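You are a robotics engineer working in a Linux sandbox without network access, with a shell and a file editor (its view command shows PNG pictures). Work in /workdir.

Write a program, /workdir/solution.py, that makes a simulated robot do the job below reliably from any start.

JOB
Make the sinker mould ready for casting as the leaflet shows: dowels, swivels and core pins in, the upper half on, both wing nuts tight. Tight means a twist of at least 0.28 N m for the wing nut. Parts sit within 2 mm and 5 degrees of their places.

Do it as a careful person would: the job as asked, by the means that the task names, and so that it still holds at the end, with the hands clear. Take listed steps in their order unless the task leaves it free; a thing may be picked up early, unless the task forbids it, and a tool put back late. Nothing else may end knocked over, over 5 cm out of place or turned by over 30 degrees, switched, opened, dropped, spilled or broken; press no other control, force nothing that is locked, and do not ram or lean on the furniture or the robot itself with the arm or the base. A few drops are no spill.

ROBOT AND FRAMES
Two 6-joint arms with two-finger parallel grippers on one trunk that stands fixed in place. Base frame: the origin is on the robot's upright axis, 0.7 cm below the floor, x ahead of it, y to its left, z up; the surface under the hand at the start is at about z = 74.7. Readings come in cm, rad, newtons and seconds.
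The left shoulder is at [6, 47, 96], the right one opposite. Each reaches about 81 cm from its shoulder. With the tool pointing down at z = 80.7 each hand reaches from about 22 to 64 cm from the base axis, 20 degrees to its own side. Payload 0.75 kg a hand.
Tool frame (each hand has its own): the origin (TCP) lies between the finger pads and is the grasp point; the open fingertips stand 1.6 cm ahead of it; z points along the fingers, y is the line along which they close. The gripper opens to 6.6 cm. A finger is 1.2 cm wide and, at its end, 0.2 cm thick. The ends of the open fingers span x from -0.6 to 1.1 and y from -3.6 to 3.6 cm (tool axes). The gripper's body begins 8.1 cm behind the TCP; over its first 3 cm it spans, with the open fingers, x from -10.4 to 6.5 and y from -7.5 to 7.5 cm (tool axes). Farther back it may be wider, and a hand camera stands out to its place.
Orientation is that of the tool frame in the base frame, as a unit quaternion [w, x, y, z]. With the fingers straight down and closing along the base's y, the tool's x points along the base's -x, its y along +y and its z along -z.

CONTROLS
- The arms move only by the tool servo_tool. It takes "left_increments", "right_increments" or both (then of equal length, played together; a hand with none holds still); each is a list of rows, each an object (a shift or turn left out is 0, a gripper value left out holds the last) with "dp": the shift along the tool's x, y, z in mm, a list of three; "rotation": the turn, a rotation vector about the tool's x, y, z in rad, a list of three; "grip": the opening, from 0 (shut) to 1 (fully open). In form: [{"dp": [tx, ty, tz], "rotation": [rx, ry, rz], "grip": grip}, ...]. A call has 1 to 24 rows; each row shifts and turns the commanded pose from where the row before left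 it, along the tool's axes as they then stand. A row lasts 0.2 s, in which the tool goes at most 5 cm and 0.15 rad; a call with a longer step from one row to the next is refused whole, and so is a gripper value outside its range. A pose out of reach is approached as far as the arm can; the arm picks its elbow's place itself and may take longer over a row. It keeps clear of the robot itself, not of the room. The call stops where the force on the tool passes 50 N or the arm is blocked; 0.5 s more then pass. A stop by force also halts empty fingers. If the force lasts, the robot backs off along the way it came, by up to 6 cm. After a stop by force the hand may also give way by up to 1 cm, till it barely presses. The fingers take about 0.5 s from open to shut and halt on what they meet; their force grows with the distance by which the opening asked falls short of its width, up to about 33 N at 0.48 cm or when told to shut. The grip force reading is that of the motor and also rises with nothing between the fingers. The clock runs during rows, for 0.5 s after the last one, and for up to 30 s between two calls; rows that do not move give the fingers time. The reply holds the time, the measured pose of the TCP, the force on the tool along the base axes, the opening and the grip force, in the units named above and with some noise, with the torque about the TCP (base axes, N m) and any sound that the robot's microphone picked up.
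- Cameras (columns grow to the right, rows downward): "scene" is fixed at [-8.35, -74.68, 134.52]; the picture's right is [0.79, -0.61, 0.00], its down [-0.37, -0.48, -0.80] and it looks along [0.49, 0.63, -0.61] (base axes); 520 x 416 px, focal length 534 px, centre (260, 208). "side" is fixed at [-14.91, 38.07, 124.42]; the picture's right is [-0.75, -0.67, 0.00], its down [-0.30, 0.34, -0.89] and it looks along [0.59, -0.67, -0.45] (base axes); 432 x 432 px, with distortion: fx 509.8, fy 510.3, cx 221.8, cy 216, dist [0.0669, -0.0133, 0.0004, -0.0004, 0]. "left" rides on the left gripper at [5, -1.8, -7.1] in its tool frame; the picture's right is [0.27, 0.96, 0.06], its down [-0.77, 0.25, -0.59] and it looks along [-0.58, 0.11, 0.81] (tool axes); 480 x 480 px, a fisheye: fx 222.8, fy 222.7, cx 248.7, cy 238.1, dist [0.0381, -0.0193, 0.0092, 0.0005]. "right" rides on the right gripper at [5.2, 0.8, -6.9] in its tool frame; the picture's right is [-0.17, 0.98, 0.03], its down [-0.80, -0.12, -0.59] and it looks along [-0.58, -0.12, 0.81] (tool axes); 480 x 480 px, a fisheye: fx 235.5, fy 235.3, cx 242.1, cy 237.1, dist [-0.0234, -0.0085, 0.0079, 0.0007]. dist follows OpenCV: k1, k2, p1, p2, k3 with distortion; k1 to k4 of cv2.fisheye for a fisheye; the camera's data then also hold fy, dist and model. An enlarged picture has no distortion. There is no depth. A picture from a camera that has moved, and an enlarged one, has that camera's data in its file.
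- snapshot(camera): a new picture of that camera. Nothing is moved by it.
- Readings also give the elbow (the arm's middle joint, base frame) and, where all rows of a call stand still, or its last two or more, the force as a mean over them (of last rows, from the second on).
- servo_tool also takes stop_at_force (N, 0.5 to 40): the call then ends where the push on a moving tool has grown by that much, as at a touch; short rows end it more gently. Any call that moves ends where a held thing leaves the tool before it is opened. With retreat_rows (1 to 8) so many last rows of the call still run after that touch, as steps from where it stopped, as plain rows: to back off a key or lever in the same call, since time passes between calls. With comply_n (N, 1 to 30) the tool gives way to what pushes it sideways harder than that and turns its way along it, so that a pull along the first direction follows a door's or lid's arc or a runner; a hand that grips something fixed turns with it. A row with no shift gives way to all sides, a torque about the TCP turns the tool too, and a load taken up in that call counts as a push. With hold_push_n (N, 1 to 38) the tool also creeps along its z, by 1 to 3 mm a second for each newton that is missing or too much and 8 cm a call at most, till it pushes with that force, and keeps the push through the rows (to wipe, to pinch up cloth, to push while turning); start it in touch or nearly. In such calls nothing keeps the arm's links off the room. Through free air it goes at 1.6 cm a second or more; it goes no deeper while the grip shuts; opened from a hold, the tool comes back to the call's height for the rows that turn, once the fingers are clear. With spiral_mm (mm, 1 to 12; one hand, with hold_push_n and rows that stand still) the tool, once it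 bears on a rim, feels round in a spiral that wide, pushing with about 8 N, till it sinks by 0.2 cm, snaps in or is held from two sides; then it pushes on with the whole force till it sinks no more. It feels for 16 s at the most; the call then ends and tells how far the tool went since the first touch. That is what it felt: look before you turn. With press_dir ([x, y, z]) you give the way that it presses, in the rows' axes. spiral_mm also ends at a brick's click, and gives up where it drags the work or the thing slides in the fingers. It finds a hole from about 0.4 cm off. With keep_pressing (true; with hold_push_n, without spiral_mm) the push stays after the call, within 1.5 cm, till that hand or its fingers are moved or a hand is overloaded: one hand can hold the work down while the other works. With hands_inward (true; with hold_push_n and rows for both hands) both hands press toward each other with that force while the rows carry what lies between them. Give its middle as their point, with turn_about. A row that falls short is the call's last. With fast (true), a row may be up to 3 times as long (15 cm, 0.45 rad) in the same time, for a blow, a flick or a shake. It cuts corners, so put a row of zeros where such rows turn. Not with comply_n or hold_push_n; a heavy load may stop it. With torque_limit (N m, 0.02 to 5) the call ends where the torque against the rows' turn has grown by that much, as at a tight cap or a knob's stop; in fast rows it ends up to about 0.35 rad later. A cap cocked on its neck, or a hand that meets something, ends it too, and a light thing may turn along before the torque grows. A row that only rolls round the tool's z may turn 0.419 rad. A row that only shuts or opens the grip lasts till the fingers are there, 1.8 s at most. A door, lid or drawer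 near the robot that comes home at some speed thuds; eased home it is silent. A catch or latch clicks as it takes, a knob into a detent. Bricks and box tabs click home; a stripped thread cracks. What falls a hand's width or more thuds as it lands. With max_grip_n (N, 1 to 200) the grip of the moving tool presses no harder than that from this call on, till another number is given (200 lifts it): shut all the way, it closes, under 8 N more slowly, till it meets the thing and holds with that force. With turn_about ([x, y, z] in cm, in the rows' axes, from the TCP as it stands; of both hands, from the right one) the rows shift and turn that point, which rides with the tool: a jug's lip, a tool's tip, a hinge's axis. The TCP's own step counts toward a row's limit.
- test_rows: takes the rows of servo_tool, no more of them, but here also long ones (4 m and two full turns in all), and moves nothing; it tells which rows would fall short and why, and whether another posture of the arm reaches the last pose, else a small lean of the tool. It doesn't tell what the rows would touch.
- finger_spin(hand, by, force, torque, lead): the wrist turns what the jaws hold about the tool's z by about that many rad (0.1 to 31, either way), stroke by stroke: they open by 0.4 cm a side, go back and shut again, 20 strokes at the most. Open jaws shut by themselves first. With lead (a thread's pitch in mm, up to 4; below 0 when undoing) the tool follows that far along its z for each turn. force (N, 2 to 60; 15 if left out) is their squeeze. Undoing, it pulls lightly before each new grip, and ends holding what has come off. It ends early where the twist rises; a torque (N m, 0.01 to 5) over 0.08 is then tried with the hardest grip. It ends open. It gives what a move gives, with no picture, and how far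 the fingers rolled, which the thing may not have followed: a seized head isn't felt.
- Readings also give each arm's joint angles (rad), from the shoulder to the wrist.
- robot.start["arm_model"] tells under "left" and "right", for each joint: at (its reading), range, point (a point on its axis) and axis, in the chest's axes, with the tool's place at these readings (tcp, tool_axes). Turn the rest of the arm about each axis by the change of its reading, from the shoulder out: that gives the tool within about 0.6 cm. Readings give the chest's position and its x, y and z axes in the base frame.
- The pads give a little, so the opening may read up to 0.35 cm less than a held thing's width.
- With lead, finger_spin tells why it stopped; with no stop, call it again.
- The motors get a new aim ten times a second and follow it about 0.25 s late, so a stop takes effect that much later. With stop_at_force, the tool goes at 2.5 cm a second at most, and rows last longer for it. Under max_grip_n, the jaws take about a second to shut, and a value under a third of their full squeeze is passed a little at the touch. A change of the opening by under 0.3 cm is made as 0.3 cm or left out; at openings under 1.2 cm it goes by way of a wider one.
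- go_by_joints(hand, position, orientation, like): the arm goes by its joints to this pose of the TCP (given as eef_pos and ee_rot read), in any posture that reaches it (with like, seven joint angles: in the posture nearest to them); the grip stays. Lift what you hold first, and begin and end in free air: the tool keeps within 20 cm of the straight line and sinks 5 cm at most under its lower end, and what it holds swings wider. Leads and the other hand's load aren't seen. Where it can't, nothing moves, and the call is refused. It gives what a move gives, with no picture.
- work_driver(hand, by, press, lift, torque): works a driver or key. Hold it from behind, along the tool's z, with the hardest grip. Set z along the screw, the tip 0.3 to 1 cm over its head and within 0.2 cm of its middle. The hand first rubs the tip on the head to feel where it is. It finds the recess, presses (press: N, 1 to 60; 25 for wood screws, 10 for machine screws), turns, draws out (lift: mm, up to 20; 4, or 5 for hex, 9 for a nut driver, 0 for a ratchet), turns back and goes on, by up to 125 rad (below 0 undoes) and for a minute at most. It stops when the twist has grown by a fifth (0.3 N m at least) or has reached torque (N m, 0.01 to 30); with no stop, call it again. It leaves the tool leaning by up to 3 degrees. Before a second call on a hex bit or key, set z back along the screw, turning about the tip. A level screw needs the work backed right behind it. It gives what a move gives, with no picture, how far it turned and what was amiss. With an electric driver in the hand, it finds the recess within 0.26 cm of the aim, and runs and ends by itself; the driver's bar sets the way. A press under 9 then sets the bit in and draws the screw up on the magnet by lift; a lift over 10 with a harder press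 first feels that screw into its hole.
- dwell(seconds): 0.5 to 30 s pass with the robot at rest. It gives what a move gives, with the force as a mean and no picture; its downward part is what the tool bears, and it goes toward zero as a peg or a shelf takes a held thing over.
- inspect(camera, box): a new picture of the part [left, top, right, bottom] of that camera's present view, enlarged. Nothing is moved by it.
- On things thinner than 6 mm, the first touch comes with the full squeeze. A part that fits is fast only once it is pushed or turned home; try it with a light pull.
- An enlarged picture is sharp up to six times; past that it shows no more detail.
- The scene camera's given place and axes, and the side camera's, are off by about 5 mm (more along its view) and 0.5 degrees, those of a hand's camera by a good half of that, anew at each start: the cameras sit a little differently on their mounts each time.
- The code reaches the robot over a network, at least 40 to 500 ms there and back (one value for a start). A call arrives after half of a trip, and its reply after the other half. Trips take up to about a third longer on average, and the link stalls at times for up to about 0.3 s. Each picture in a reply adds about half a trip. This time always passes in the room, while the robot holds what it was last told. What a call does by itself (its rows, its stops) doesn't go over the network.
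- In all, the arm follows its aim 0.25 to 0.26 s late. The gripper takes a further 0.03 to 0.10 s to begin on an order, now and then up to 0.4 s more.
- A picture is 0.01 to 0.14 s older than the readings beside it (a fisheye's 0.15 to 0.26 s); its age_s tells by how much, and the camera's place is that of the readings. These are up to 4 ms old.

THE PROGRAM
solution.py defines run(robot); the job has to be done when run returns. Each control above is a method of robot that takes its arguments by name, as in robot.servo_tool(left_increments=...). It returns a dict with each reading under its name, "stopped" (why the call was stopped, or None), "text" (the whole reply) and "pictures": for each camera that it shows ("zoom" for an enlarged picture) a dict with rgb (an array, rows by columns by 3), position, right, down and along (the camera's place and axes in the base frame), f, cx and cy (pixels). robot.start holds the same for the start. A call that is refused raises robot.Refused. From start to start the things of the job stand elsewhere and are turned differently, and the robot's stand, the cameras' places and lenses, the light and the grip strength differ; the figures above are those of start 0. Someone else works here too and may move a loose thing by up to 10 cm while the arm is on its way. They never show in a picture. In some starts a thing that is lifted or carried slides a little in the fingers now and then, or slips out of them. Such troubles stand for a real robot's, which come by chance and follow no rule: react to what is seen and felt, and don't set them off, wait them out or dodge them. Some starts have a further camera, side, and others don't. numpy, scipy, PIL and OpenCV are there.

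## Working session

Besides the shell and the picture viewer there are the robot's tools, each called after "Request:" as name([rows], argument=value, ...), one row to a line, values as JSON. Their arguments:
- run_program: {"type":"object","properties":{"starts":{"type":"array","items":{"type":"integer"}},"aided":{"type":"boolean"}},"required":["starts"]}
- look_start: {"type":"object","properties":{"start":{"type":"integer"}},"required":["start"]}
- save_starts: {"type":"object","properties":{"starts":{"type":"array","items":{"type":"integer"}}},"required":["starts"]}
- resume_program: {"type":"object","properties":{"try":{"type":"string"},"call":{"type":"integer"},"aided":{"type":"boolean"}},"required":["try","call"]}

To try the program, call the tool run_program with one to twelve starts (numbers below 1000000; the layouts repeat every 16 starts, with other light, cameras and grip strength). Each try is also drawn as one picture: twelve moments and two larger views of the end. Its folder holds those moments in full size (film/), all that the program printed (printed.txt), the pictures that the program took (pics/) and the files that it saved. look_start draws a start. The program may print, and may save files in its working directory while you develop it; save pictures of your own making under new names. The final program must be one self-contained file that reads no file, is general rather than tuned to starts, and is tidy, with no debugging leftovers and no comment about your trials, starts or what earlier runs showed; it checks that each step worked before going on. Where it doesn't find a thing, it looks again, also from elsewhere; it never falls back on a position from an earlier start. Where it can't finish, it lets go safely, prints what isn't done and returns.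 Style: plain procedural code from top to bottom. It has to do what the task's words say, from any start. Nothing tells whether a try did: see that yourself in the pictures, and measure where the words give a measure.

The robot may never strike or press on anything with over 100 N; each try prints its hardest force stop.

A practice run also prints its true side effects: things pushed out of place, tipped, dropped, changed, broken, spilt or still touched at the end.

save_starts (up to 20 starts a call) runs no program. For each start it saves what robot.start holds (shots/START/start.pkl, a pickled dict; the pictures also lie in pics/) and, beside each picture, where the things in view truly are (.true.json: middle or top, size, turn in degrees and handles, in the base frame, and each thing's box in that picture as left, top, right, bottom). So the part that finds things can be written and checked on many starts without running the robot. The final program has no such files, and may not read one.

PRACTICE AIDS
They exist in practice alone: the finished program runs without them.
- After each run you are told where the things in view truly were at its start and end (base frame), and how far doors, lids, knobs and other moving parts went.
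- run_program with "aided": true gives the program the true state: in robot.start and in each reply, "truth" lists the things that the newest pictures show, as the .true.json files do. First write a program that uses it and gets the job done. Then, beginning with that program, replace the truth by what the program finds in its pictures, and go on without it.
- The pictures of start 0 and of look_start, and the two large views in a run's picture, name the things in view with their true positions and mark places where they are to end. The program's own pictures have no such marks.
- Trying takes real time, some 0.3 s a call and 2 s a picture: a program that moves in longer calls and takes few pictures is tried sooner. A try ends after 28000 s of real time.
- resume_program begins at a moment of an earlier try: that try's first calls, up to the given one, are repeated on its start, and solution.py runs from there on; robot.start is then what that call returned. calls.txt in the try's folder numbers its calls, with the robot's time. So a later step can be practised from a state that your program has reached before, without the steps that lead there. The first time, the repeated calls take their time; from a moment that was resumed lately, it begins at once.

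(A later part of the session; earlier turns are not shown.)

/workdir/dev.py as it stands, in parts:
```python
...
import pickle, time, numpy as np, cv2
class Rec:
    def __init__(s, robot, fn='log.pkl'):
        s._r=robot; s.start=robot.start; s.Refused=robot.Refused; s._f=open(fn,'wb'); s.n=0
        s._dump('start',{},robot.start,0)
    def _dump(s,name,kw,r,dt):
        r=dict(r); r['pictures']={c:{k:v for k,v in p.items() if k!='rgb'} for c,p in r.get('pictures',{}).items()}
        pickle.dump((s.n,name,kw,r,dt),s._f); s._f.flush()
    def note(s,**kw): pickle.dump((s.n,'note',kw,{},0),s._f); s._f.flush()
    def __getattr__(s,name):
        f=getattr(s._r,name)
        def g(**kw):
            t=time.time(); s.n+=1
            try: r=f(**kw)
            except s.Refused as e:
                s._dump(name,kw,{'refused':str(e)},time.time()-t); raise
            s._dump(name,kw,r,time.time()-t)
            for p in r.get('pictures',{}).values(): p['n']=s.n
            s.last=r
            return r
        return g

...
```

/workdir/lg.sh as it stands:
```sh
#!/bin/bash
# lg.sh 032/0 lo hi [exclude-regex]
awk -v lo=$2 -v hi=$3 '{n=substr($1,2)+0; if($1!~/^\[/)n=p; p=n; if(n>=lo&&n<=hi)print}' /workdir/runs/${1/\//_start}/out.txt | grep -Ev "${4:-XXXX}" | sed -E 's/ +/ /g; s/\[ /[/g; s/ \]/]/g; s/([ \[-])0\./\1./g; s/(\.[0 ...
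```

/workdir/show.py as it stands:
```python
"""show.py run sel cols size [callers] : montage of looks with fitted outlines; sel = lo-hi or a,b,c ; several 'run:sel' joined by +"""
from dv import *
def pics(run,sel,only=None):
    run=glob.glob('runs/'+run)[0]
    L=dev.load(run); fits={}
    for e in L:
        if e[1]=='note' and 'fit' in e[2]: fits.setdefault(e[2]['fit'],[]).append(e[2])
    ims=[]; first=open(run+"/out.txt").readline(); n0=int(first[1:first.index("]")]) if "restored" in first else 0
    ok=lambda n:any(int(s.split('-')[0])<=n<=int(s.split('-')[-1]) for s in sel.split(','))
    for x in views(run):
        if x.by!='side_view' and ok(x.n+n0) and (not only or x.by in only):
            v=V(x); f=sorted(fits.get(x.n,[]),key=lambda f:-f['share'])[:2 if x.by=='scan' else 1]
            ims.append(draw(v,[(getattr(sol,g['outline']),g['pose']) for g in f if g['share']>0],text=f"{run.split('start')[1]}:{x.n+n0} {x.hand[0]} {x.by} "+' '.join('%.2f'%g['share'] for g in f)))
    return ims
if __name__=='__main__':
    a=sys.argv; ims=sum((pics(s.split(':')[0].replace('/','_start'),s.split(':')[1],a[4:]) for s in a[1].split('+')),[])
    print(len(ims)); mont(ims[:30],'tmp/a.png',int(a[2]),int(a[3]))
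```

View /workdir/runs/035_start16/film.png

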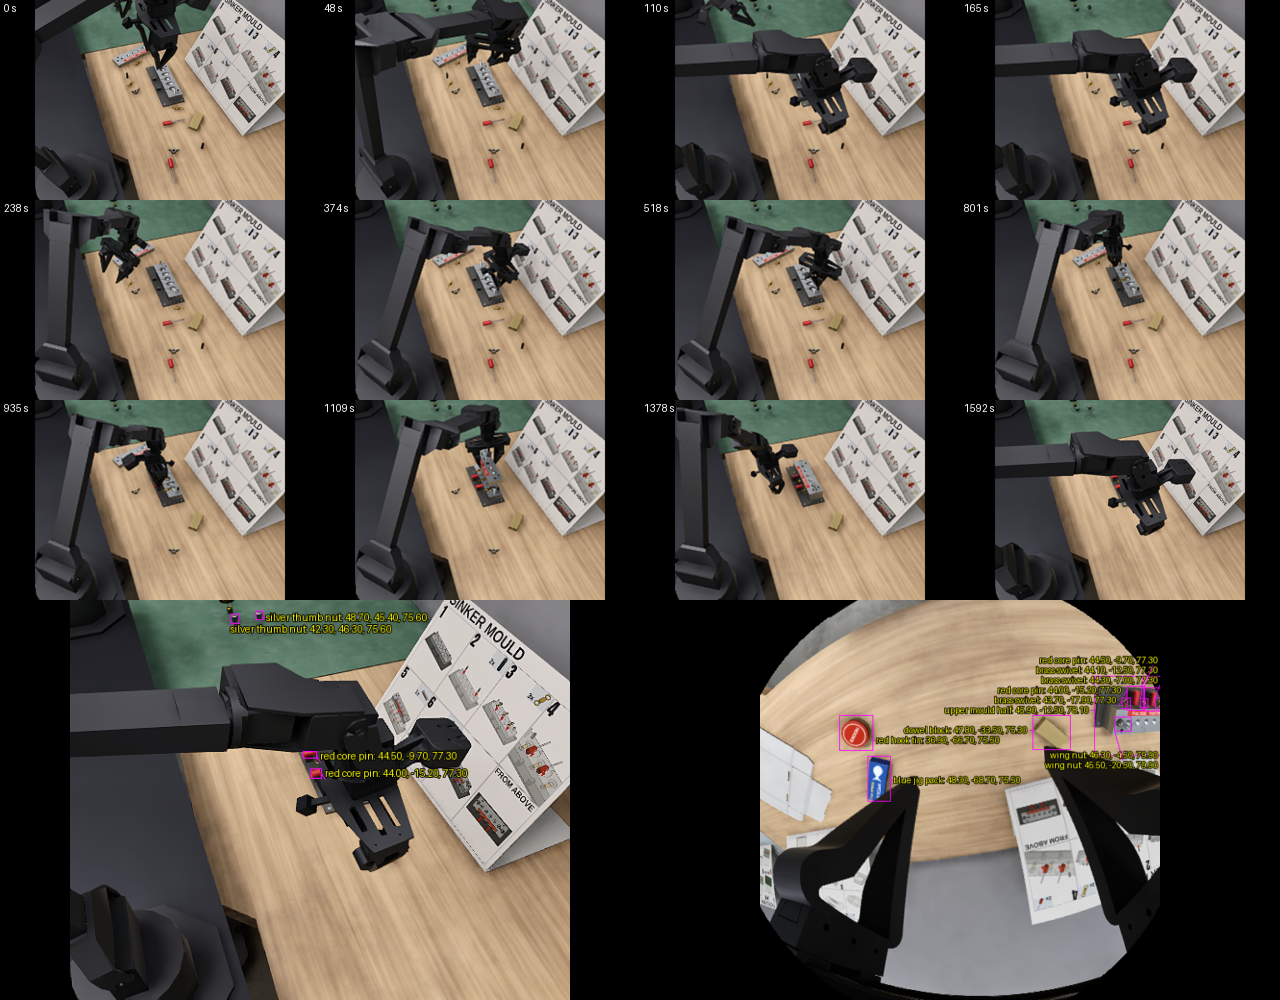

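```bash
cd /workdir && sed -i "s/            t=time.time(); s.n+=1/            t=time.time(); s.n+=1\n            if s.n>LIMIT[0]: raise SystemError('call limit')/; s/^class Rec:/LIMIT=[1500]\nclass Rec:/" dev.py && ./lg.sh 035/16 140 304 "seen|mould" | awk '/settle/{l=$0; n++; next} {if(n)print l" (x"n")"; n=0; print}' | cut -c1-120 | head -120
```

```text
[140] gripped .59 .73 [.032 .023 .009] [.063 -.021 -.199 .005 .009 .002]
[142] held [-.013 .007 -.009 -.017 .033 -.001] .87 .87 .59 w [.008 .013 .009] ('T', [32.4, -4.0, 78.7], -64.0, 1)
[142] convey [3.5 3.5 3.5 3.5 3.7 4. 4.5 4.5 5.1 6.3 7. 5.5]
[144] held [.037 .024 .012 -.012 .012 .004] 1.0 1.0 .59 w [-.014 -.042 -.013] ('T', [47.0, -19.2, 81.4], 11.0, 2)
[151] settle [-.019 -.005 .045] [-.2 .2 .1] -.4 (x6)
[152] press 2.0 [-.111 -.115 .191] -.154 [-.8, -1.2, 1.4]
[153] press 2.0 [-.111 -.115 .2] -.154 [-1.3, .1, .5]
[154] press 2.0 [-.111 -.115 .2] -.154 [-1.2, -1.2, 1.0]
[155] press 2.0 [-.111 -.115 .2] -.154 [-1.5, -.8, -.5]
[156] press 2.0 [-.111 -.115 .2] -.154 [-1.3, -.3, 1.1]
[157] press 2.0 [-.111 -.115 .2] -.154 [-1.3, .0, .6]
[158] press 2.0 [-.111 -.115 .2] -.154 [-1.0, -.2, .6]
[159] press 2.0 [-.111 -.115 .19] -.164 [-1.8, -1.1, .7]
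[160] press 2.0 [-.111 -.115 .2] -.164 [-1.0, -1.2, .8]
[161] press 2.0 [-.111 -.115 .2] -.164 [-.9, -.2, .5]
[164] held [-.007 -.014 -.006 .022 -.009 -.001] .73 .73 .59 w [.012 .01 .006] ('T', [47.1, -19.2, 79.9], 12.0, 2)
[168] settle [.014 .008 -.018] [-.2 -.2 -.] .2 (x4)
[169] press 2.0 [.008 -.043 .16] -.122 [-.7, -.7, 1.8]
[170] press 2.0 [.008 -.043 .2] -.122 [-.2, -.1, .8]
[171] press 2.0 [.008 -.043 .2] -.122 [.5, -.6, .5]
[172] press 2.0 [.008 -.043 .2] -.122 [.0, -.3, 1.5]
[173] press 2.0 [.008 -.043 .2] -.122 [-.9, -.2, 1.1]
[174] press 2.0 [.008 -.043 .2] -.122 [-1.7, .4, .3]
[175] press 2.0 [.008 -.043 .2] -.122 [.4, .2, .9]
[176] press 2.0 [.008 -.043 .2] -.122 [-.9, -.9, .3]
[177] press 2.0 [.008 -.043 .2] -.122 [-.2, -.4, .2]
[178] press 2.0 [.008 -.043 .2] -.122 [-.4, .3, .5]
[181] held [.004 -.015 -.004 .01 -.003 -.001] .67 .67 .59 w [.016 . .005] ('T', [47.0, -19.7, 79.7], 11.0, 2)
[189] settle [.006 -.013 -.023] [-.3 .1 -.1] .2 (x8)
[190] press 2.0 [-.043 -.088 .051] -.226 [-1.1, .0, 1.8]
[191] press 2.0 [-.05 -.079 .2] -.226 [-1.4, -.9, 2.6]
[192] press 2.0 [-.05 -.079 .2] -.226 [-2.3, -.8, 1.8]
[193] press 2.0 [-.05 -.079 .2] -.226 [-1.0, -.7, 2.2]
[194] press 2.0 [-.05 -.079 .2] -.226 [-2.7, -.7, 1.8]
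[195] press 2.0 [-.05 -.079 .2] -.226 [-2.5, -.8, 1.7]
[196] press 2.0 [-.05 -.079 .2] -.226 [-1.2, -.5, 2.4]
[197] press 2.0 [-.05 -.079 .2] -.226 [-1.6, -1.1, 2.3]
[198] press 2.0 [-.05 -.079 .2] -.226 [-1.2, -.7, 2.7]
[199] press 2.0 [-.05 -.079 .2] -.226 [-1.5, -1.5, 1.8]
[202] held [-.001 -.018 -.006 .004 .003 -.001] .64 .64 .59 w [.017 .005 .006] ('T', [47.2, -19.6, 79.7], 11.0, 1)
[207] settle [.056 -.044 -.072] [. -.3 .] -.8 (x5)
[208] press 2.0 [-.076 .019 .12] -.109 [1.1, -.3, 3.3]
[209] press 2.0 [-.076 .019 .2] -.109 [-.2, .0, 3.3]
[210] press 2.0 [-.076 .019 .2] -.109 [.2, .0, 3.5]
[211] press 2.0 [-.076 .019 .2] -.109 [.9, -.3, 3.4]
[212] press 2.0 [-.076 .019 .2] -.109 [1.0, .8, 3.6]
[213] press 2.0 [-.076 .019 .2] -.109 [.3, .0, 3.5]
[214] press 2.0 [-.076 .019 .2] -.109 [.6, .1, 3.7]
[215] press 2.0 [-.076 .019 .2] -.109 [-.2, .0, 3.8]
[216] press 2.0 [-.076 .019 .2] -.109 [-.2, -.5, 4.0]
[217] press 2.0 [-.076 .019 .2] -.109 [.3, 1.0, 5.2]
[221] held [-.001 .019 . -.019 -.003 .001] .93 .93 .59 w [-.018 -.004 -.] ('T', [47.3, -19.4, 80.2], 10.0, 2)
[232] settle [.021 -.019 -.037] [-.4 -. .1] .4 (x11)
[233] press 2.0 [-.015 -.028 .18] -.084 [-.3, -1.1, 2.8]
[234] press 2.0 [-.014 -.034 .2] -.084 [-2.3, -2.1, 2.7]
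[235] press 2.0 [-.014 -.034 .2] -.084 [-2.9, -2.3, 3.8]
[236] press 2.0 [-.014 -.034 .2] -.084 [-4.0, -2.0, 4.1]
[237] press 2.0 [-.014 -.034 .2] -.084 [-2.9, -1.3, 3.7]
[238] press 2.0 [-.014 -.034 .2] -.084 [-1.7, -.5, 3.8]
[239] press 2.0 [-.014 -.034 .2] -.084 [-2.7, -1.0, 4.0]
[240] press 2.0 [-.014 -.034 .2] -.084 [-2.7, -2.2, 5.5]
[241] press 2.5 [-.014 -.034 .2] -.084 [-.4, -.1, 4.8]
[242] press 2.0 [-.014 -.034 .2] -.084 [-2.7, -1.4, 5.9]
[246] held [.006 .006 -. -.009 -.01 .003] 1.0 1.0 .59 w [-.004 -.007 .] ('T', [47.2, -19.2, 80.3], 11.0, 2)
[252] settle [.054 -.048 .114] [-.1 . -.] -2.4 (x6)
[253] press 2.0 [-.053 .074 .189] -.225 [-.4, -.1, 7.6]
[254] press 4.6 [-.034 .113 .081] -.344 [1.3, 1.3, 5.5]
[255] press 2.5 [-.033 .106 .2] -.344 [4.7, 2.1, 6.7]
[256] press 3.7 [.007 .085 .099] -.445 [.8, .5, 5.5]
[257] press 2.5 [.014 .089 .19] -.455 [-.4, -.1, 7.2]
[258] press 4.2 [.001 .097 .19] -.465 [2.1, .2, 11.5]
[259] press 8.5 [.023 .113 .15] -.515 [.7, -.2, 12.5]
[260] press 9.5 [.026 .129 .12] -.595 [3.6, 2.4, 14.0]
[261] press 11.0 [.034 .136 .15] -.645 [2.9, 1.6, 19.5]
[262] press 16.5 [.034 .133 .15] -.695 [3.5, 1.8, 20.6]
[271] top [-.02 -.108 2.257] .74 2.4 ('T', [47.3, -19.5, 78.1], 11.0, 2)
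[274] settle [-.051 -.029 -.041] [.1 .1 .1] .3 (x2)
[276] press 8 [.005 .088 .03] 2.317 [-1.9, -1.4, 14.1]
[277] press 20.0 [-.024 -.056 -.08] 2.188 [1.6, 1.9, 21.1]
[278] press 31.93 [.066 -. -.03] 2.107 [2.9, 1.3, 29.5]
[279] press 38.83 [.071 .009 .03] 2.087 [4.0, -.2, 35.4]
[280] sway [6.977 1.77 1.588] [7.9, 3.9, 28.7]
[281] press 46 [.126 .123 .019] 1.557 [2.0, 1.0, 47.6]
[282] STOP stopped in row 12 (right hand): the force on the tool passed its limit at 52 N (the readings are from after t
[282] sway [6.94 1.801 1.598] [-.5, -1.0, -.1]
[283] press 46 [.137 .117 .009] 1.557 [2.5, 2.6, 46.2]
[284] STOP stopped in row 9 (right hand): the force on the tool passed its limit at 50 N (the readings are from after th
[284] sway [6.945 1.739 1.578] [-.6, .0, 1.7]
[285] press 46 [.149 .087 .03] 1.557 [2.5, 2.4, 44.5]
[286] STOP stopped in row 16 (right hand): the force on the tool passed its limit at 54 N (the readings are from after t
[286] sway [6.955 1.723 1.577] [-1.0, -1.5, 1.1]
[287] press 46 [.139 .076 .041] 1.567 [3.3, .8, 42.0]
[288] STOP stopped in row 10 (right hand): the force on the tool passed its limit at 51 N (the readings are from after t
[288] sway [6.955 1.723 1.577] [-.4, -.8, 1.8]
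[289] press 46 [.144 .089 .03] 1.557 [2.0, .5, 47.4]
[290] STOP stopped in row 11 (right hand): the force on the tool passed its limit at 51 N (the readings are from after t
[290] sway [6.954 1.724 1.578] [-1.0, -.4, .6]
[291] press 46 [.148 .08 .039] 1.567 [2.7, 1.1, 42.7]
[292] STOP stopped in row 15 (right hand): the force on the tool passed its limit at 54 N (the readings are from after t
[292] sway [6.956 1.72 1.577] [-.5, -.7, .4]
[293] press 46 [.138 .093 .031] 1.558 [3.1, 1.8, 46.1]
[294] STOP stopped in row 14 (right hand): the force on the tool passed its limit at 52 N (the readings are from after t
[294] sway [6.945 1.729 1.577] [-1.1, -.2, 1.0]
[295] press 46 [.14 .09 .039] 1.567 [2.6, 1.7, 41.7]
[296] STOP stopped in row 10 (right hand): the force on the tool passed its limit at 51 N (the readings are from after t
[296] sway [6.955 1.733 1.577] [-1.3, -1.1, 1.0]
[304] top [.102 -.099 1.608] .79 1.71 ('T', [47.3, -19.5, 77.4], 12.0, 4)
[304] PLAN dowel right .16 final .73 [-.07 .49 1.94 .45 .78 1.21] [.67 .93 .99 .31 1.1 1.9] [-6.3 1.9]
```

```bash
cd /workdir && cat > lc.sh <<'EOF'
#!/bin/bash
# compact log: runs of settle / press lines are cut to the last one
./lg.sh $1 $2 $3 "${4:-XXXX}" | awk '{k=$2} (k=="settle"||k=="press"||k=="down"||k=="twist"||k=="heave"){if(n&&k!=pk){print l" (x"n")";n=0}; l=$0; n++; pk=k; next} {if(n)print l" (x"n")"; n=0; print} END{if(n)print l" (x"n")"}' | sed -E "s/STOP stopped in row [0-9]+ \((left|right) hand\): the/STOP/; s/\(the readings.*//; s/; the commanded.*//; s/[',]//g" | cut -c1-150
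EOF
chmod +x lc.sh; ./lc.sh 035/9 351 740 "seen|mould|convey" | head -70
```

```text
[351] PLAN dowel left .0 final .75 [.59 .85 1.24 .05 1.05 -.74] [.7 .59 1.67 .05 .87 .15] [-6.9 2.]
[361] settle [.055 .052 .039] [-. -.5 -.] .0 (x6)
[362] gripped .64 .75 [.055 -.052 .04] [-.068 -.059 -.049 . .009 .001]
[364] held [.005 .012 -.006 -.011 .008 -.] 1.0 1.0 .63 w [-.005 .012 .006] (T [49.1 17.4 77.1] -124.0 1)
[366] held [-.019 -.008 -.001 .01 -.014 -.002] 1.0 1.0 .63 w [.019 .008 .001] (T [39.9 18.0 79.8] -79.0 1)
[371] settle [.034 -.048 -.11] [. -. -.] -.3 (x4)
[373] press 4.9 [.026 .004 .061] -.133 [.2 .5 12.5] (x2)
[376] held [.045 .005 -.19 -.002 .034 -.] .86 .92 .63 w [-.035 -.025 .191] (T [39.8 17.7 78.4] -78.0 0)
[383] settle [-.081 -.11 -.298] [-.5 .5 -.2] 6.6 (x7)
[394] press 2.0 [-.093 -.063 .2] .083 [-1.6 3.0 2.1] (x10)
[397] held [-.009 -.034 .013 .023 .014 -.003] .87 .87 .63 w [.031 -.018 -.013] (T [39.7 17.9 78.8] -79.0 2)
[405] settle [.004 .012 -.379] [-.2 .1 -.] .7 (x8)
[416] press 2.0 [.037 .006 .2] .168 [-.3 .0 1.7] (x10)
[419] held [-.003 -.011 .008 -.007 .01 .003] 1.0 1.0 .63 w [.01 -.006 -.009] (T [39.8 17.7 78.6] -80.0 3)
[424] settle [.002 -.026 .032] [-.4 .5 -.] 7.4 (x5)
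[434] press 2.0 [-.135 -.052 .2] .179 [-1.7 1.2 3.1] (x10)
[437] held [.002 .015 .001 -.018 -.01 .] .93 .93 .63 w [-.012 .009 -.001] (T [39.8 18.0 78.7] -78.0 3)
[442] settle [-.065 .036 .152] [-.4 .3 -.] 8.9 (x5)
[446] press 16.7 [.046 -.043 .071] -.565 [-.5 -.2 22.9] (x4)
[455] top [.114 -.028 1.353] .23 1.4 (T [39.8 17.8 76.7] -79.0 4)
[455] TROUBLE the dowel is not home
[457] candidate dowel 1.0
[459] candidate dowel .76
[461] candidate dowel .64
[467] candidate dowel .69
[473] candidate dowel .69
[475] candidate dowel .61
[481] candidate dowel .73
[487] candidate dowel .69
[499] candidate dowel .67
[501] candidate dowel .57
[527] candidate dowel .66
[529] candidate dowel .75
[534] candidate dowel .68
[542] top [-.09 -.091 2.172] .66 2.24 (T [39.8 17.8 76.7] -79.0 4)
[545] settle [.023 -.012 -.08] [-.3 .1 .1] .5 (x2)
[549] press 29.29 [-.09 -.011 -.039] 2.005 [-.1 -.4 31.3] (x3)
[550] sway [-7.232 1.726 1.899] [2.0 -2.6 27.3]
[551] press 37.51 [-.069 .01 .01] 1.859 [1.6 .8 43.6] (x1)
[552] sway [-7.224 1.757 1.799] [3.8 -3.1 32.8]
[553] press 42.44 [-.065 .014 .027] 1.776 [3.3 -1.8 35.6] (x1)
[554] sway [-7.2 1.76 1.667] [5.9 -4.5 35.0]
[555] press 46 [-.036 .022 .02] 1.637 [5.6 -2.6 38.9] (x1)
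[556] sway [-7.196 1.749 1.557] [5.8 -5.6 36.8]
[557] press 46 [-.04 .001 .03] 1.537 [6.6 -4.9 35.8] (x1)
[558] sway [-7.195 1.76 1.518] [6.4 -4.1 43.1]
[566] top [-.025 -.061 1.525] .71 1.58 (T [39.8 17.8 76.0] -79.0 3)
[566] PLAN dowel left .1 final .75 [1.13 .96 1.03 .01 .82 .09] [.73 .92 1.06 .4 1.11 -1.53] [7.1 1.8]
[573] settle [-.002 .048 .047] [-.2 .4 -.1] .0 (x3)
[574] gripped .64 .75 [.024 -.046 .042] [-.045 -.06 .074 .002 -.001 -.]
[576] held [-.001 -. -.009 -.021 -. .007] .85 .85 .63 w [-.002 -.001 .009] (T [32.1 -8.7 76.9] 55.0 2)
[578] held [-.009 -.001 .001 .006 -.015 -.002] .78 .78 .63 w [.006 -.007 .002] (T [43.4 3.9 80.1] -5.0 2)
[583] settle [.024 -.012 -.095] [-.1 .2 -.1] .4 (x4)
[593] press 2.90 [-.025 .026 .195] -.056 [-2.7 4.0 5.7] (x10)
[597] held [-.001 .001 .011 .008 -.011 -.001] .78 .78 .62 w [.003 -.003 -.01] (T [43.3 4.2 78.7] -6.0 1)
[604] settle [.015 -.019 -.037] [.2 .3 -.8] 6.9 (x7)
[605] press 3.90 [-.014 .012 .19] -.057 [-2.1 1.5 8.5] (x1)
[609] held [.067 .008 .199 -.023 -.146 .007] .64 .72 .62 w [. .008 -.21] (T [43.2 4.1 78.6] -4.0 1)
[614] settle [-.033 .022 -.008] [-.3 .2 -.1] -.1 (x5)
[624] press 2.0 [-.052 -.056 .2] -.542 [-2.0 1.3 2.0] (x10)
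[633] top [.342 -.256 2.438] .43 2.52 (T [43.2 3.9 77.0] -6.0 9)
[633] TROUBLE the dowel is not home
[635] candidate dowel 1.0
[641] candidate dowel 1.0
[643] candidate dowel .61
[650] candidate dowel .63
[656] candidate dowel .62
[678] candidate dowel .65
[695] candidate dowel .76
[697] candidate dowel .79
```

```bash
cd /workdir && sed -i "s/x.by!='side_view' and/x.by!='side_view' and/" show.py && python3 show.py 035/9:366,376,597,609,447-455,625-633 4 380 check_hold side
```

```text
8
```

View /workdir/tmp/a.png

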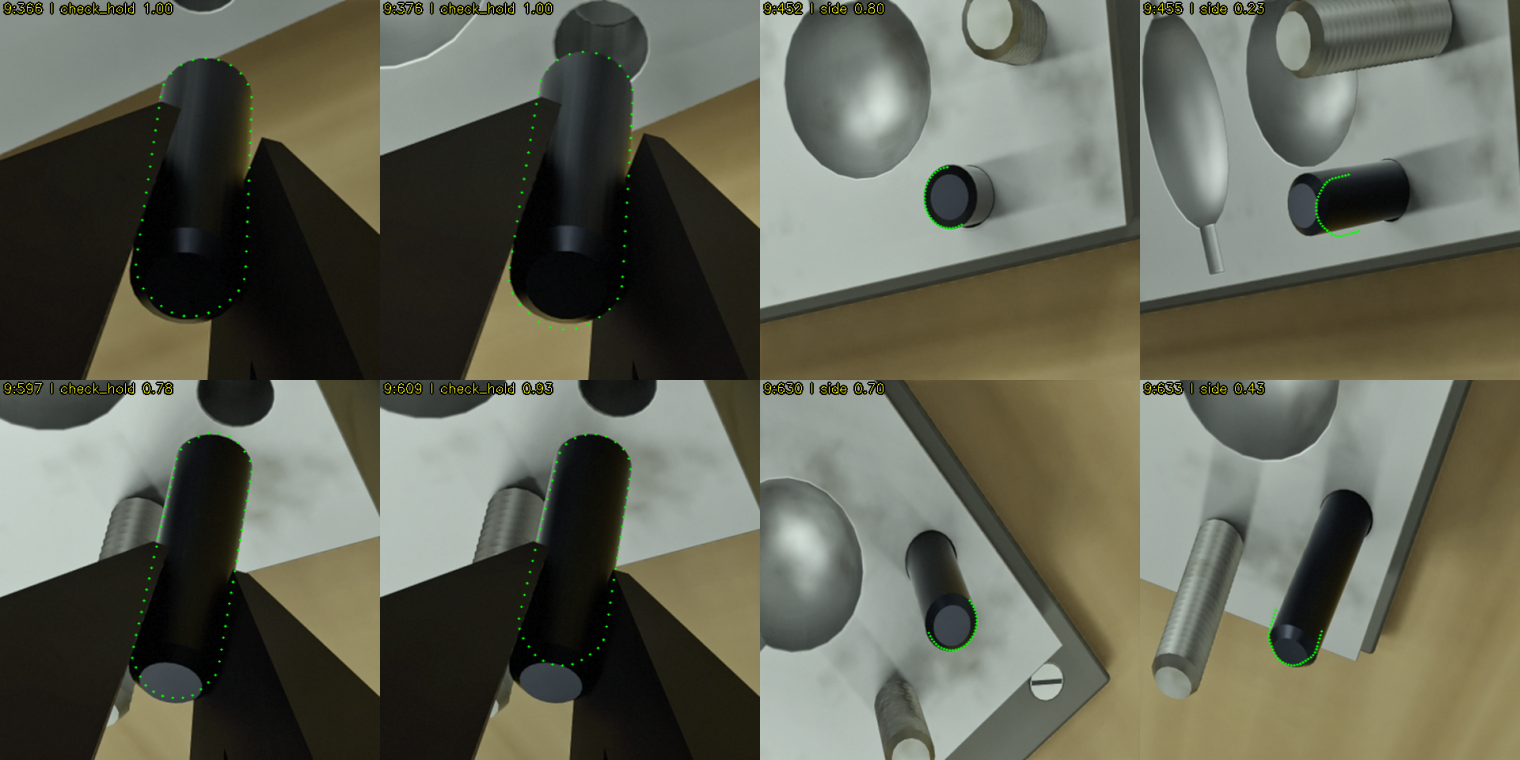

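```bash
cd /workdir && ./lc.sh 035/13 506 570 "mould|convey|sits" | head -30; ./lc.sh 035/13 737 900 "mould|convey" | head -60
```

```text
[506] PLAN upper half left .43 final 5.39 [1.11 .62 1.72 .2 .71 1.97] [.92 1.06 .74 .02 1.4 -.48] [.3 .]
[509] seen upper half [-5.76 -15.715 -2.646] [-.059 .005 .008 -.003 .004 .002] .99
[511] seen upper half [-5.745 -15.719 -2.647] [.015 -.004 -.001 -.001 . .] .98
[513] settle [.04 .068 -.07] [.1 . .4] 1.6 (x2)
[514] gripped 5.35 5.39 [.027 .077 -.067] [-.005 -.058 -.001 . -.002 -.006]
[515] heave .80 9.71 [.003 -.035 -.009 .002 .003 .005] (x1)
[517] held [.02 . -.004 .002 -.002 .013] .25 .25 5.35 w [.014 -.013 .006] (T [24.0 7.7 84.7] 57.0 37)
[519] heave .90 1.04 [.001 -.029 -.021 .005 .001 .003] (x1)
[521] held [.009 .001 -.001 .006 -.024 .004] .23 .23 5.35 w [.006 -.007 .002] (T [23.9 9.0 85.8] 58.0 37)
[541] PLAN upper half left .43 final 5.39 [1.11 .62 1.71 .21 .72 1.97] [.92 1.06 .74 .02 1.4 -.48] [.3 .]
[544] seen upper half [-5.745 -15.719 -2.647] [. . . . . .] .0
[544] TROUBLE the upper half is not where it was
[549] candidate upper half .99
[551] seen upper half [-11.958 -12.905 -2.652] [-.025 -.016 .001 .001 -.001 -.001] .99
[569] PLAN upper half left .01 final 5.39 [1.09 .56 1.85 -.05 .76 2.24] [.89 .88 1.1 .13 1.04 -.55] [.2 .]
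[737] PLAN wing nut left .0 final 1.59 [.75 .96 1.04 .07 1.1 1.58] [.83 .66 1.42 .07 1.03 -.58] [-7.9 .]
[740] seen wing nut [-4.963 6.479 -2.653] [-.008 -.029 .001 -.004 .007 -.01] .86
[742] seen wing nut [-4.992 6.489 -2.652] [-.029 .01 .001 -.001 .004 -.004] .75
[747] settle [.008 .007 -.002] [.2 .5 -.2] .4 (x5)
[748] gripped 1.39 1.59 [. .01 -.002] [.106 .053 .108 -. -.014 .004]
[750] held [.024 .001 .035 -.022 -.005 .006] .9 .9 1.39 w [.014 -.02 -.034] (T [46.0 7.9 77.2] -133.0 1)
[753] held [-.019 -.019 .022 .01 -.001 -.006] .93 .93 1.39 w [.019 -.019 -.021] (T [39.1 9.9 82.7] 100.0 1)
[759] settle [-.021 -.013 -.076] [-.2 . -.1] -.7 (x5)
[769] press 2.0 [-.042 -.065 .2] 2.792 [-.4 .1 .8] (x10)
[770] rub [-.06 .021 -.264 -.002 .002 -.001] 2.528 [2.2 -1.9 3.0]
[775] nut [-.063 .002 2.506] 66 .76
[777] settle [.057 -.12 .078] [.2 . -.3] 1.0 (x1)
[778] rolled -2.58 2.901 [-.116 .055 -.319] [-.7 -.5 .4 .01 .06 -.01] 2.11
[781] nut [-.01 .033 2.558] 160 .7
[784] settle [.043 -.045 -.12] [-.2 .4 -.1] -.1 (x2)
[785] rolled -.94 2.89 [.063 -.056 -.056] [.5 -1.3 -.4 .05 .04 -.01] 2.11
[788] nut [.015 .024 2.569] 156 .69
[790] settle [-.062 .02 -.216] [. -.1 .2] 1.7 (x1)
[791] rolled -1.0 2.909 [.005 -.075 .035] [-1.1 -.5 .2 .01 .06 .] 2.11
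[794] nut [.007 .013 2.547] 156 .71
[796] settle [-.157 -.043 -.172] [-.1 .1 .1] 1.7 (x1)
[797] rolled -1.0 2.911 [-.008 .009 .009] [-.2 .2 1.2 .07 .04 .01] 2.11
[800] nut [.01 .022 2.552] 160 .66
[804] settle [-.052 .03 -.039] [.1 .6 .2] .8 (x3)
[805] rolled -.93 2.887 [-.023 -.105 -.141] [1.5 .4 -.1 -.01 -.03 .01] 2.11
[808] nut [-.034 .028 2.518] 154 .73
[811] settle [.06 -.061 -.118] [-. -.1 -.2] 1.5 (x2)
[812] rolled -1.04 2.889 [-.108 -.212 -.096] [-.6 -.9 .8 .02 .04 .02] 2.11
[815] nut [-.029 -.045 2.566] 155 .79
[819] settle [-.024 -.01 .025] [-.5 .9 .1] -.1 (x3)
[820] rolled -1.02 2.906 [.012 .059 -.083] [1.5 -1.9 .6 .03 .03 .03] 2.11
[823] nut [.011 .037 2.569] 163 .69
[825] settle [-.035 -.035 -.075] [. -.1 .1] 1.0 (x1)
[826] rolled -.88 2.904 [-.089 .04 -.154] [.1 -.3 1.5 -.02 .02 .] 2.11
[829] nut [.024 .027 2.556] 160 .7
[832] settle [.038 -.02 .001] [-.4 .7 .6] .4 (x2)
[833] rolled -.94 2.885 [-.009 -.046 -.015] [. -1.1 .7 .01 -.02 -.03] 2.11
[836] nut [-.005 .035 2.576] 156 .74
[838] settle [.008 -.007 -.138] [. . -.] 1.0 (x1)
[839] rolled -1.0 2.896 [-.127 -.137 -.276] [-.7 1.9 .2 -.01 -.06 .] 2.11
[842] nut [-.056 -.023 2.557] 154 .8
[844] settle [-.109 -.012 -.164] [.2 .1 -.2] 1.1 (x1)
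[845] rolled -1.05 2.896 [.137 .024 .001] [.6 -.5 .8 .01 . .] 2.11
[848] nut [.014 .016 2.559] 163 .71
[852] settle [-.096 .005 .014] [-.2 .6 .2] .2 (x3)
[853] rolled -.89 2.901 [-.075 -.091 -.19] [.8 -.7 -.6 .02 .03 .02] 2.11
[856] nut [-.011 .03 2.559] 155 .74
[860] settle [-.115 -.087 -.187] [-.4 .8 -.3] .4 (x3)
[861] rolled -1.03 2.913 [-.016 -.018 -.042] [.2 -1. .5 .08 .02 -.03] 2.11
[864] nut [.002 .041 2.554] 160 .71
[867] settle [-.121 -.169 -.194] [-.1 .2 -.2] -.2 (x2)
[868] rolled -.94 2.892 [.021 .125 -.065] [.2 -.8 -.8 .02 .05 .01] 2.11
[871] nut [.007 .007 2.568] 165 .75
[873] settle [-.068 .005 -.218] [-. .1 .1] .9 (x1)
[874] rolled -.86 2.897 [.032 -.109 -.024] [.3 .5 1.1 .05 .07 .02] 2.11
[877] nut [-.017 .03 2.553] 155 .68
[879] settle [-.133 .082 -.188] [.1 .2 -.1] 1.3 (x1)
[880] rolled -1.02 2.894 [.059 -.114 -.029] [.9 -1.4 .1 .09 .05 .02] 2.11
[883] nut [.01 .012 2.534] 156 .74
[886] settle [-.043 .033 -.063] [-.2 .4 .] -.1 (x2)
```

```bash
cd /workdir && for a in "035/13 615 737" "035/16 680 785" "035/16 795 927" "035/3 1215 1500" "035/3 1630 2018"; do echo "== $a"; ./lc.sh $a "mould|convey|seen|settle|rolled|candidate|held|gripped" | awk '/ nut \[/{gsub(/\]/,"",$5); printf "%s/%s/%s ",$5,$6,$7; next}{print ""; printf "%s  ", $0}' | cut -c1-700; done
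```

```text
== 035/13 615 737

[644] press 2.0 [-.008 -.09 .009] 2.512 [-.8 -.7 2.0] (x12)  
[645] rub [-.125 -.119 -.012 . .001 .007] 2.5 [1.3 2.0 7.0]  2.536/66/.87 2.467/8/.76 2.424/7/.81 2.366/6/.81 2.289/7/.81 2.262/10/.77 2.169/1/.84 2.163/2/.79 2.057/5/.77 1.957/6/.73 1.905/49/.75 1.863/9/.59 
[733] STOP torque grew by the amount asked  
[735] twist .215 [.016 .206 -.094] [.2 -.7 1.6 -.08 .03 .61] .61 2.04 (x2)  
[737] PLAN wing nut left .0 final 1.59 [.75 .96 1.04 .07 1.1 1.58] [.83 .66 1.42 .07 1.03 -.58] [-7.9 .]  
== 035/16 680 785

[694] press 2.0 [-.04 -.037 .13] 2.491 [-.6 -1.1 .4] (x6)  
[695] rub [-.035 -.02 -.031 -.003 -.005 .016] 2.461 [-2.2 -1.1 2.6]  2.456/66/.88 2.41/6/.84 2.367/5/.83 2.273/2/.84 2.228/-1/.85 2.177/5/.87 2.142/5/.82 2.048/5/.84 2.017/6/.79 1.938/5/.78 1.858/33/.76 1.796/8/.7 
[780] STOP torque grew by the amount asked  
[783] twist .227 [.123 .272 .025] [-.6 -1.1 4.5 .03 .1 .85] .85 1.95 (x3)  
[785] PLAN wing nut right .06 final 1.55 [.98 .56 1.84 -.29 .64 1.1] [.78 .86 1.03 .1 1.08 -.52] [-8.1 .]  
== 035/16 795 927

[831] press 2.0 [.017 -.045 .2] 2.734 [-2.0 -2.3 1.2] (x20)  
[832] rub [-.027 .033 -.277 -.006 . .006] 2.457 [-2.3 -3.7 -1.7]  2.507/51/.84 2.379/18/.81 2.326/15/.79 2.31/18/.83 2.22/18/.81 2.162/16/.83 2.093/17/.86 2.024/20/.81 1.981/15/.78 1.912/15/.79 1.842/18/.72 1.715/18/.72 
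[921] STOP torque grew by the amount asked  
[924] twist .855 [.076 .285 .079] [-1.6 -2.8 7.1 -.03 -.04 .8] .79 2.08 (x3)  
[927] real 1181 cpu 111  
== 035/3 1215 1500

[1250] press 2.0 [-.074 -.082 -.019] 2.655 [.2 -.6 -1.2] (x13)  
[1251] rub [-.083 -.008 -.033 -.001 -.006 -.007] 2.622 [-2.2 1.1 2.2]  2.648/9/.73 2.688/10/.86 2.667/-2/.88 2.669/7/.88 2.686/15/.79 2.698/-2/.86 2.676/8/.88 2.694/5/.85 2.7/-1/.84 2.651/140/.78 
[1331] STOP torque grew by the amount asked  
[1356] twist 2.862 [.368 .105 -.286] [.9 -.1 . .05 .01 -.03] -.03 2.09 (x25)  2.721/1/.89 2.694/6/.9 2.682/4/.84 2.678/10/.9 2.683/-1/.73 2.71/-3/.85 2.688/5/.86 2.706/7/.84 2.694/148/.85 
[1427] STOP torque grew by the amount asked  
[1452] twist 2.981 [.224 .169 -.053] [2.4 -2.1 .9 .03 .04 .] .0 2.09 (x25)  2.691/13/.82 2.681/4/.85 2.705/7/.88 2.69/6/.83 2.683/8/.81 2.568/0/.0 2.568/0/.0 
[1495] TROUBLE the wing nut is not on its stud  
== 035/3 1630 2018

[1651] press 2.0 [-.054 .045 .2] 2.685 [.0 .5 .2] (x10)  
[1652] rub [-.014 .002 -.119 .004 .002 .007] 2.565 [.2 .1 -3.9]  2.596/100/.82 2.5/55/.81 2.445/1/.76 2.361/24/.76 2.296/27/.7 
[1811] STOP torque grew by the amount asked  
[1812] twist 2.896 [-.591 -.294 -.122] [2.3 1.5 .3 -.16 -.12 .04] .02 2.26 (x1)  2.239/38/.8 2.217/50/.78 2.178/34/.77 2.095/23/.72 2.014/33/.69 1.925/38/.63 1.842/21/.62 
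[1875] STOP torque grew by the amount asked  
[1880] twist 2.946 [-1.085 -.746 .152] [5.3 5.2 4.9 .01 -.03 .1] .0 2.03 (x5)  1.79/81/.64 
[1889] STOP torque grew by the amount asked  
[1892] twist -.846 [-.614 -.355 -.029] [1.7 .3 4.2 -.48 -.72 .77] .76 2.23 (x3)  
[2018] real 2570 cpu 246  
```

```bash
cd /workdir && ./lc.sh 035/3 151 175 "mould|convey"|head -8; ./lc.sh 035/3 340 366 "mould|convey|press"; ./lc.sh 035/3 422 667 "mould|convey|press|sway|STOP"|cut -c1-130; ./lg.sh 035/3 748 774 "mould|convey|seen"
```

```text
[151] seen core pin [19.802 -5.918 -2.027] [-.004 -.009 -.001 .004 .001 .025] .67
[151] PLAN dowel right .36 final .77 [.6 .88 1.22 .46 .62 -.85] [.74 1. .96 -.28 .67 .56] [7.3 1.7]
[153] seen dowel [10.415 -1.427 -.688] [-.002 .005 . -.006 .002 -.] .77
[155] seen dowel [10.389 -1.432 -.686] [-.026 -.005 .002 -.008 -.006 .] .81
[158] settle [-.016 .074 .013] [. -. -.3] 1.4 (x3)
[159] gripped .64 .77 [.037 .067 -.005] [-.127 .042 .236 . .004 .007]
[161] held [-.067 -.068 -.179 .003 .148 -.005] .41 .7 .64 w [.047 .062 .188] (T [54.3 -8.1 78.3] -140.0 0)
[163] held [.001 .014 .024 -.013 .001 .006] .88 .88 .64 w [-.02 .005 -.02] (T [57.8 -5.1 80.3] 174.0 10)
[342] settle [.041 -.007 -.106] [-. .1 -.1] 2.8 (x3)
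[347] held [.011 .011 .01 -.004 .006 .003] .9 .9 .64 w [-.007 -.008 -.015] (T [57.7 -5.2 79.4] -175.0 14)
[347] TROUBLE the dowel does not go in
[350] held [.021 -.015 .016 .012 .006 -.002] .86 .86 .64 w [.018 .002 -.024] (T [57.6 -5.4 82.1] -175.0 14)
[353] held [-.007 -.005 . -.005 -.015 .002] .89 .89 .64 w [.005 -.005 .004] (T [45.4 -17.2 82.5] 65.0 17)
[354] STOP [right hand out of reach approached as far as the arm can: row 2 (row 2: joint 2 at its end (1 is at the shoulder); short by 1.2 cm and .07
[355] settle [-10.839 8.471 -2.287] [3.3 4.6 -.6] .1 (x1)
[356] STOP [right hand out of reach approached as far as the arm can: row 2 (row 2: joint 2 at its end (1 is at the shoulder); short by 2.3 cm and .10
[356] settle [-11.377 8.828 -1.89] [4.4 5.8 -.4] 1.9 (x1)
[357] STOP [right hand out of reach approached as far as the arm can: row 1 (row 1: joint 2 at its end (1 is at the shoulder); short by .7 cm and .035
[357] settle [-11.506 8.919 -1.699] [4.6 6.1 -.6] 1.6 (x1)
[358] STOP [right hand out of reach approached as far as the arm can: row 1 (row 1: joint 2 at its end (1 is at the shoulder); short by .6 cm and .035
[358] settle [-11.642 9.006 -1.468] [4.8 6.3 -.6] .0 (x1)
[359] STOP [right hand out of reach approached as far as the arm can: row 1 (row 1: joint 2 at its end (1 is at the shoulder); short by .9 cm and .035
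[359] settle [-11.665 9.088 -1.666] [4.8 6.5 -.3] 1.2 (x1)
[360] STOP [right hand out of reach approached as far as the arm can: row 1 (row 1: joint 2 at its end (1 is at the shoulder); short by 1.2 cm and .03
[366] PLAN dowel left .32 final .77 [.62 .81 1.4 .71 .79 -1.51] [.6 .96 1.02 .06 .64 -.03] [-7.3 1.7]
[422] top [.046 .032 1.648] .83 1.68 (T [59.4 8.9 76.4] -53.0 0)
[422] PLAN dowel right .36 final .77 [.86 .82 1.36 -.52 1.22 2.31] [.74 1. .96 -.28 .67 .56] [7.3 1.7]
[426] seen dowel [21.879 -10.537 -.686] [. . . . . .] .0
[426] TROUBLE the dowel is not where it was
[431] candidate dowel 1.0
[433] seen dowel [25.996 -5.297 -2.332] [-.028 -.071 -.001 -. -. -.005] .83
[441] PLAN dowel right 4.61 relay .77 [.53 .78 1.43 -.03 .9 .07] [1.07 .96 1.07 -.03 1.08 -1.71] [3.8 -23.2]
[443] seen dowel [25.993 -5.22 -2.334] [-.002 .077 -.002 -.001 -. -.001] .93
[445] seen dowel [25.993 -5.22 -2.334] [. . . . . .] .0
[445] TROUBLE the dowel is not where it was
[450] candidate dowel 1.0
[452] seen dowel [28.098 2.49 -2.332] [.07 -.02 -.001 . -. -.035] .82
[460] PLAN dowel right 4.61 relay .77 [.41 .95 1.08 -.03 1.08 -.05] [1.07 .96 1.07 -.03 1.08 -1.71] [3.8 -23.2]
[462] seen dowel [28.138 2.487 -2.333] [.04 -.004 -.001 -. -. .002] .79
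[464] seen dowel [28.103 2.49 -2.335] [-.035 .003 -.002 -. -.001 .01] .69
[470] settle [-.062 -.001 -.046] [-.3 .2 -.2] -.1 (x6)
[471] gripped .64 .77 [.037 -.05 -.046] [.101 -.033 .138 .001 -.004 .004]
[473] held [.013 -.033 -.022 -. .008 .016] .89 .89 .64 w [.034 .011 .022] (T [55.7 -26.5 76.4] -60.0 91)
[476] held [.002 .022 .001 . .008 -.006] .89 .89 .64 w [.022 -.002 -.001] (T [34.7 .4 77.0] 73.0 91)
[482] settle [.236 -.15 -.528] [.8 -.8 -.1] -.4 (x5)
[494] PLAN dowel left 2.31 final .77 [1.21 .77 1.62 -1. .59 -1.36] [.67 1.2 .76 .99 .49 -1.18] [6.2 1.3]
[498] seen dowel [4.12 -22.036 -2.333] [.195 -.016 -.002 . -. .004] .93
[500] seen dowel [4.115 -22.033 -2.333] [-.005 .003 -.001 . -. -.] .88
[515] settle [1.094 -.353 -4.33] [-.1 -.2 -1.5] .6 (x14)
[516] gripped 1.8 .77 [2.679 -1.136 -3.406] [-1.094 .353 4.33 .002 .004 .026]
[516] TROUBLE the fingers missed the dowel
[527] PLAN dowel left 3.81 final .77 [1.21 .77 1.61 -.99 .6 -1.36] [.67 1.2 .76 .99 .49 -1.18] [6.2 1.3]
[531] seen dowel [4.106 -22.012 -2.334] [-.009 .021 -.001 . . .] .92
[533] seen dowel [4.086 -22.026 -2.334] [-.02 -.014 . . . -.] .9
[548] settle [.514 -.375 -3.828] [.2 -.9 -.5] 1.1 (x14)
[549] gripped 1.74 .77 [2.481 -.569 -2.929] [-.514 .375 3.828 -.003 .016 .009]
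[549] TROUBLE the fingers missed the dowel
[560] PLAN dowel right 4.61 relay .77 [1.07 .95 1.08 -.03 1.08 -1.71] [1. .68 1.64 -.03 .79 -.2] [13.8 -23.8]
[563] seen dowel [4.046 -22.042 -2.334] [-.039 -.016 -. -.001 -. .] .9
[565] seen dowel [4.043 -22.074 -2.333] [-.004 -.032 .001 -.001 . .001] .82
[568] settle [-.06 .008 .026] [-.1 -.7 -.2] 3.6 (x3)
[569] gripped .64 .77 [.003 .06 .026] [.106 .037 -.027 .004 .007 -.005]
[571] held [.003 -.061 -.058 .002 .032 -.007] .86 .86 .64 w [-.06 .013 .058] (T [34.5 .3 76.6] 74.0 90)
[573] held [.019 -.001 -.035 .003 .012 .012] .89 .89 .64 w [.019 -.003 .035] (T [31.0 -10.1 77.2] -17.0 88)
[579] settle [.191 -.108 -.158] [-.8 -1.2 .] 5.6 (x5)
[590] PLAN dowel left 2.31 final .77 [.98 .97 1.2 .82 .71 1.73] [.67 1.2 .76 .99 .49 -1.18] [6.2 1.3]
[593] seen dowel [14.701 -23.826 -2.333] [.013 .103 -.002 -.001 . .006] .88
[595] seen dowel [14.702 -23.84 -2.334] [. -.014 -.001 -. -. -.001] .89
[599] settle [.002 -.033 -.027] [.5 -.1 .] 1.2 (x4)
[600] gripped .61 .77 [.01 -.032 -.026] [.033 .096 .058 -.005 . .002]
[602] held [-.036 .009 -.029 .002 .013 -.] .91 .91 .61 w [-.047 -.001 .003] (T [31.4 -9.9 76.5] -16.0 90)
[605] held [-.008 -.005 .005 .007 .005 -.01] .91 .91 .61 w [.01 . .003] (T [57.7 -5.5 80.3] -117.0 2)
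[612] settle [.018 .025 -.018] [. -. .1] 1.7 (x6)
[633] top [-.094 -.083 2.237] .57 2.27 (T [57.8 -5.3 77.1] -116.0 2)
[640] settle [.004 -.065 .085] [-.4 -.3 -.1] -.6 (x5)
[667] top [.063 -.071 1.619] .69 1.65 (T [57.8 -5.4 76.4] -114.0 4)
[667] PLAN swivel left .2 final .86 [.53 .74 1.59 .64 .66 1.72] [.74 .98 .99 -.29 .86 -2.32] [-5.7 -2.5]
[748] PLAN swivel right .53 final .86 [1.24 .81 1.55 -1. .59 -1.34] [.92 1.08 .87 -.7 .92 -1.7] [5.7 -2.6]
[752] STOP ["right hand out of reach, approached as far as the arm can: row 10 (row 10: the arm would meet the robot's body; short by .5 cm and .017 rad)"]
[754] STOP ["right hand out of reach, approached as far as the arm can: row 1 (row 1: the arm would meet the robot's body; short by .4 cm and .0 rad)"]
[756] settle [-1.201 -1.359 -2.455] [.4 .3 3.8] 1.1
[757] STOP ["right hand out of reach, approached as far as the arm can: row 1 (row 1: the arm would meet the robot's body; short by 1.5 cm and .017 rad)"]
[757] settle [-1.201 -1.359 -2.455] [.4 .3 3.8] 1.0
[758] STOP ["right hand out of reach, approached as far as the arm can: row 1 (row 1: the arm would meet the robot's body; short by 1.2 cm and .035 rad)"]
[758] settle [-1.201 -1.359 -2.455] [.4 .3 3.8] 2.0
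[759] STOP ["right hand out of reach, approached as far as the arm can: row 1 (row 1: the arm would meet the robot's body; short by 1.3 cm and .035 rad)"]
[759] settle [-1.201 -1.359 -2.455] [.4 .3 3.8] -.4
[760] STOP ["right hand out of reach, approached as far as the arm can: row 1 (row 1: the arm would meet the robot's body; short by 1.2 cm and .035 rad)"]
[760] settle [-1.201 -1.359 -2.455] [.4 .3 3.8] 1.4
[761] STOP ["right hand out of reach, approached as far as the arm can: row 1 (row 1: the arm would meet the robot's body; short by 1.3 cm and .035 rad)"]
[761] settle [-1.201 -1.359 -2.455] [.4 .3 3.8] 1.1
[762] STOP ["right hand out of reach, approached as far as the arm can: row 1 (row 1: the arm would meet the robot's body; short by 1.3 cm and .035 rad)"]
[763] STOP ["right hand out of reach, approached as far as the arm can: row 1 (row 1: the arm would meet the robot's body; short by .3 cm and .0 rad)"]
[763] settle [-1.208 -1.362 -4.655] [.4 .3 3.8] 1.3
[764] STOP ["right hand out of reach, approached as far as the arm can: row 1 (row 1: the arm would meet the robot's body; short by 1.3 cm and .017 rad)"]
[764] settle [-1.198 -1.361 -4.655] [.4 .3 3.8] .7
[765] STOP ["right hand out of reach, approached as far as the arm can: row 1 (row 1: the arm would meet the robot's body; short by 1.1 cm and .017 rad)"]
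[765] settle [-1.198 -1.361 -4.655] [.4 .3 3.8] .6
[766] STOP ["right hand out of reach, approached as far as the arm can: row 1 (row 1: the arm would meet the robot's body; short by 1.0 cm and .017 rad)"]
[766] settle [-1.198 -1.361 -4.655] [.4 .3 3.8] -.2
[767] STOP ["right hand out of reach, approached as far as the arm can: row 1 (row 1: the arm would meet the robot's body; short by 1.1 cm and .017 rad)"]
[767] settle [-1.198 -1.361 -4.655] [.4 .3 3.8] .7
[768] STOP ["right hand out of reach, approached as far as the arm can: row 1 (row 1: the arm would meet the robot's body; short by 1.1 cm and .017 rad)"]
[768] settle [-1.198 -1.361 -4.655] [.4 .3 3.8] .4
[769] STOP ["right hand out of reach, approached as far as the arm can: row 1 (row 1: the arm would meet the robot's body; short by 1.3 cm and .017 rad)"]
[769] settle [-1.198 -1.361 -4.655] [.4 .3 3.8] .6
[770] STOP ["right hand out of reach, approached as far as the arm can: row 1 (row 1: the arm would meet the robot's body; short by 1.2 cm and .035 rad)"]
[770] settle [-1.198 -1.361 -4.655] [.4 .3 3.8] 1.5
[771] STOP ["right hand out of reach, approached as far as the arm can: row 1 (row 1: the arm would meet the robot's body; short by 1.2 cm and .035 rad)"]
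[771] gripped 1.91 .86 [3.377 1.615 -3.308] [1.198 1.361 4.655 -.006 -.006 -.067]
[771] TROUBLE the fingers missed the swivel
[774] PLAN swivel right .57 final .86 [1.24 .81 1.54 -.98 .59 1.78] [.91 1.08 .84 -.69 .93 1.42] [5.7 -2.2]
```

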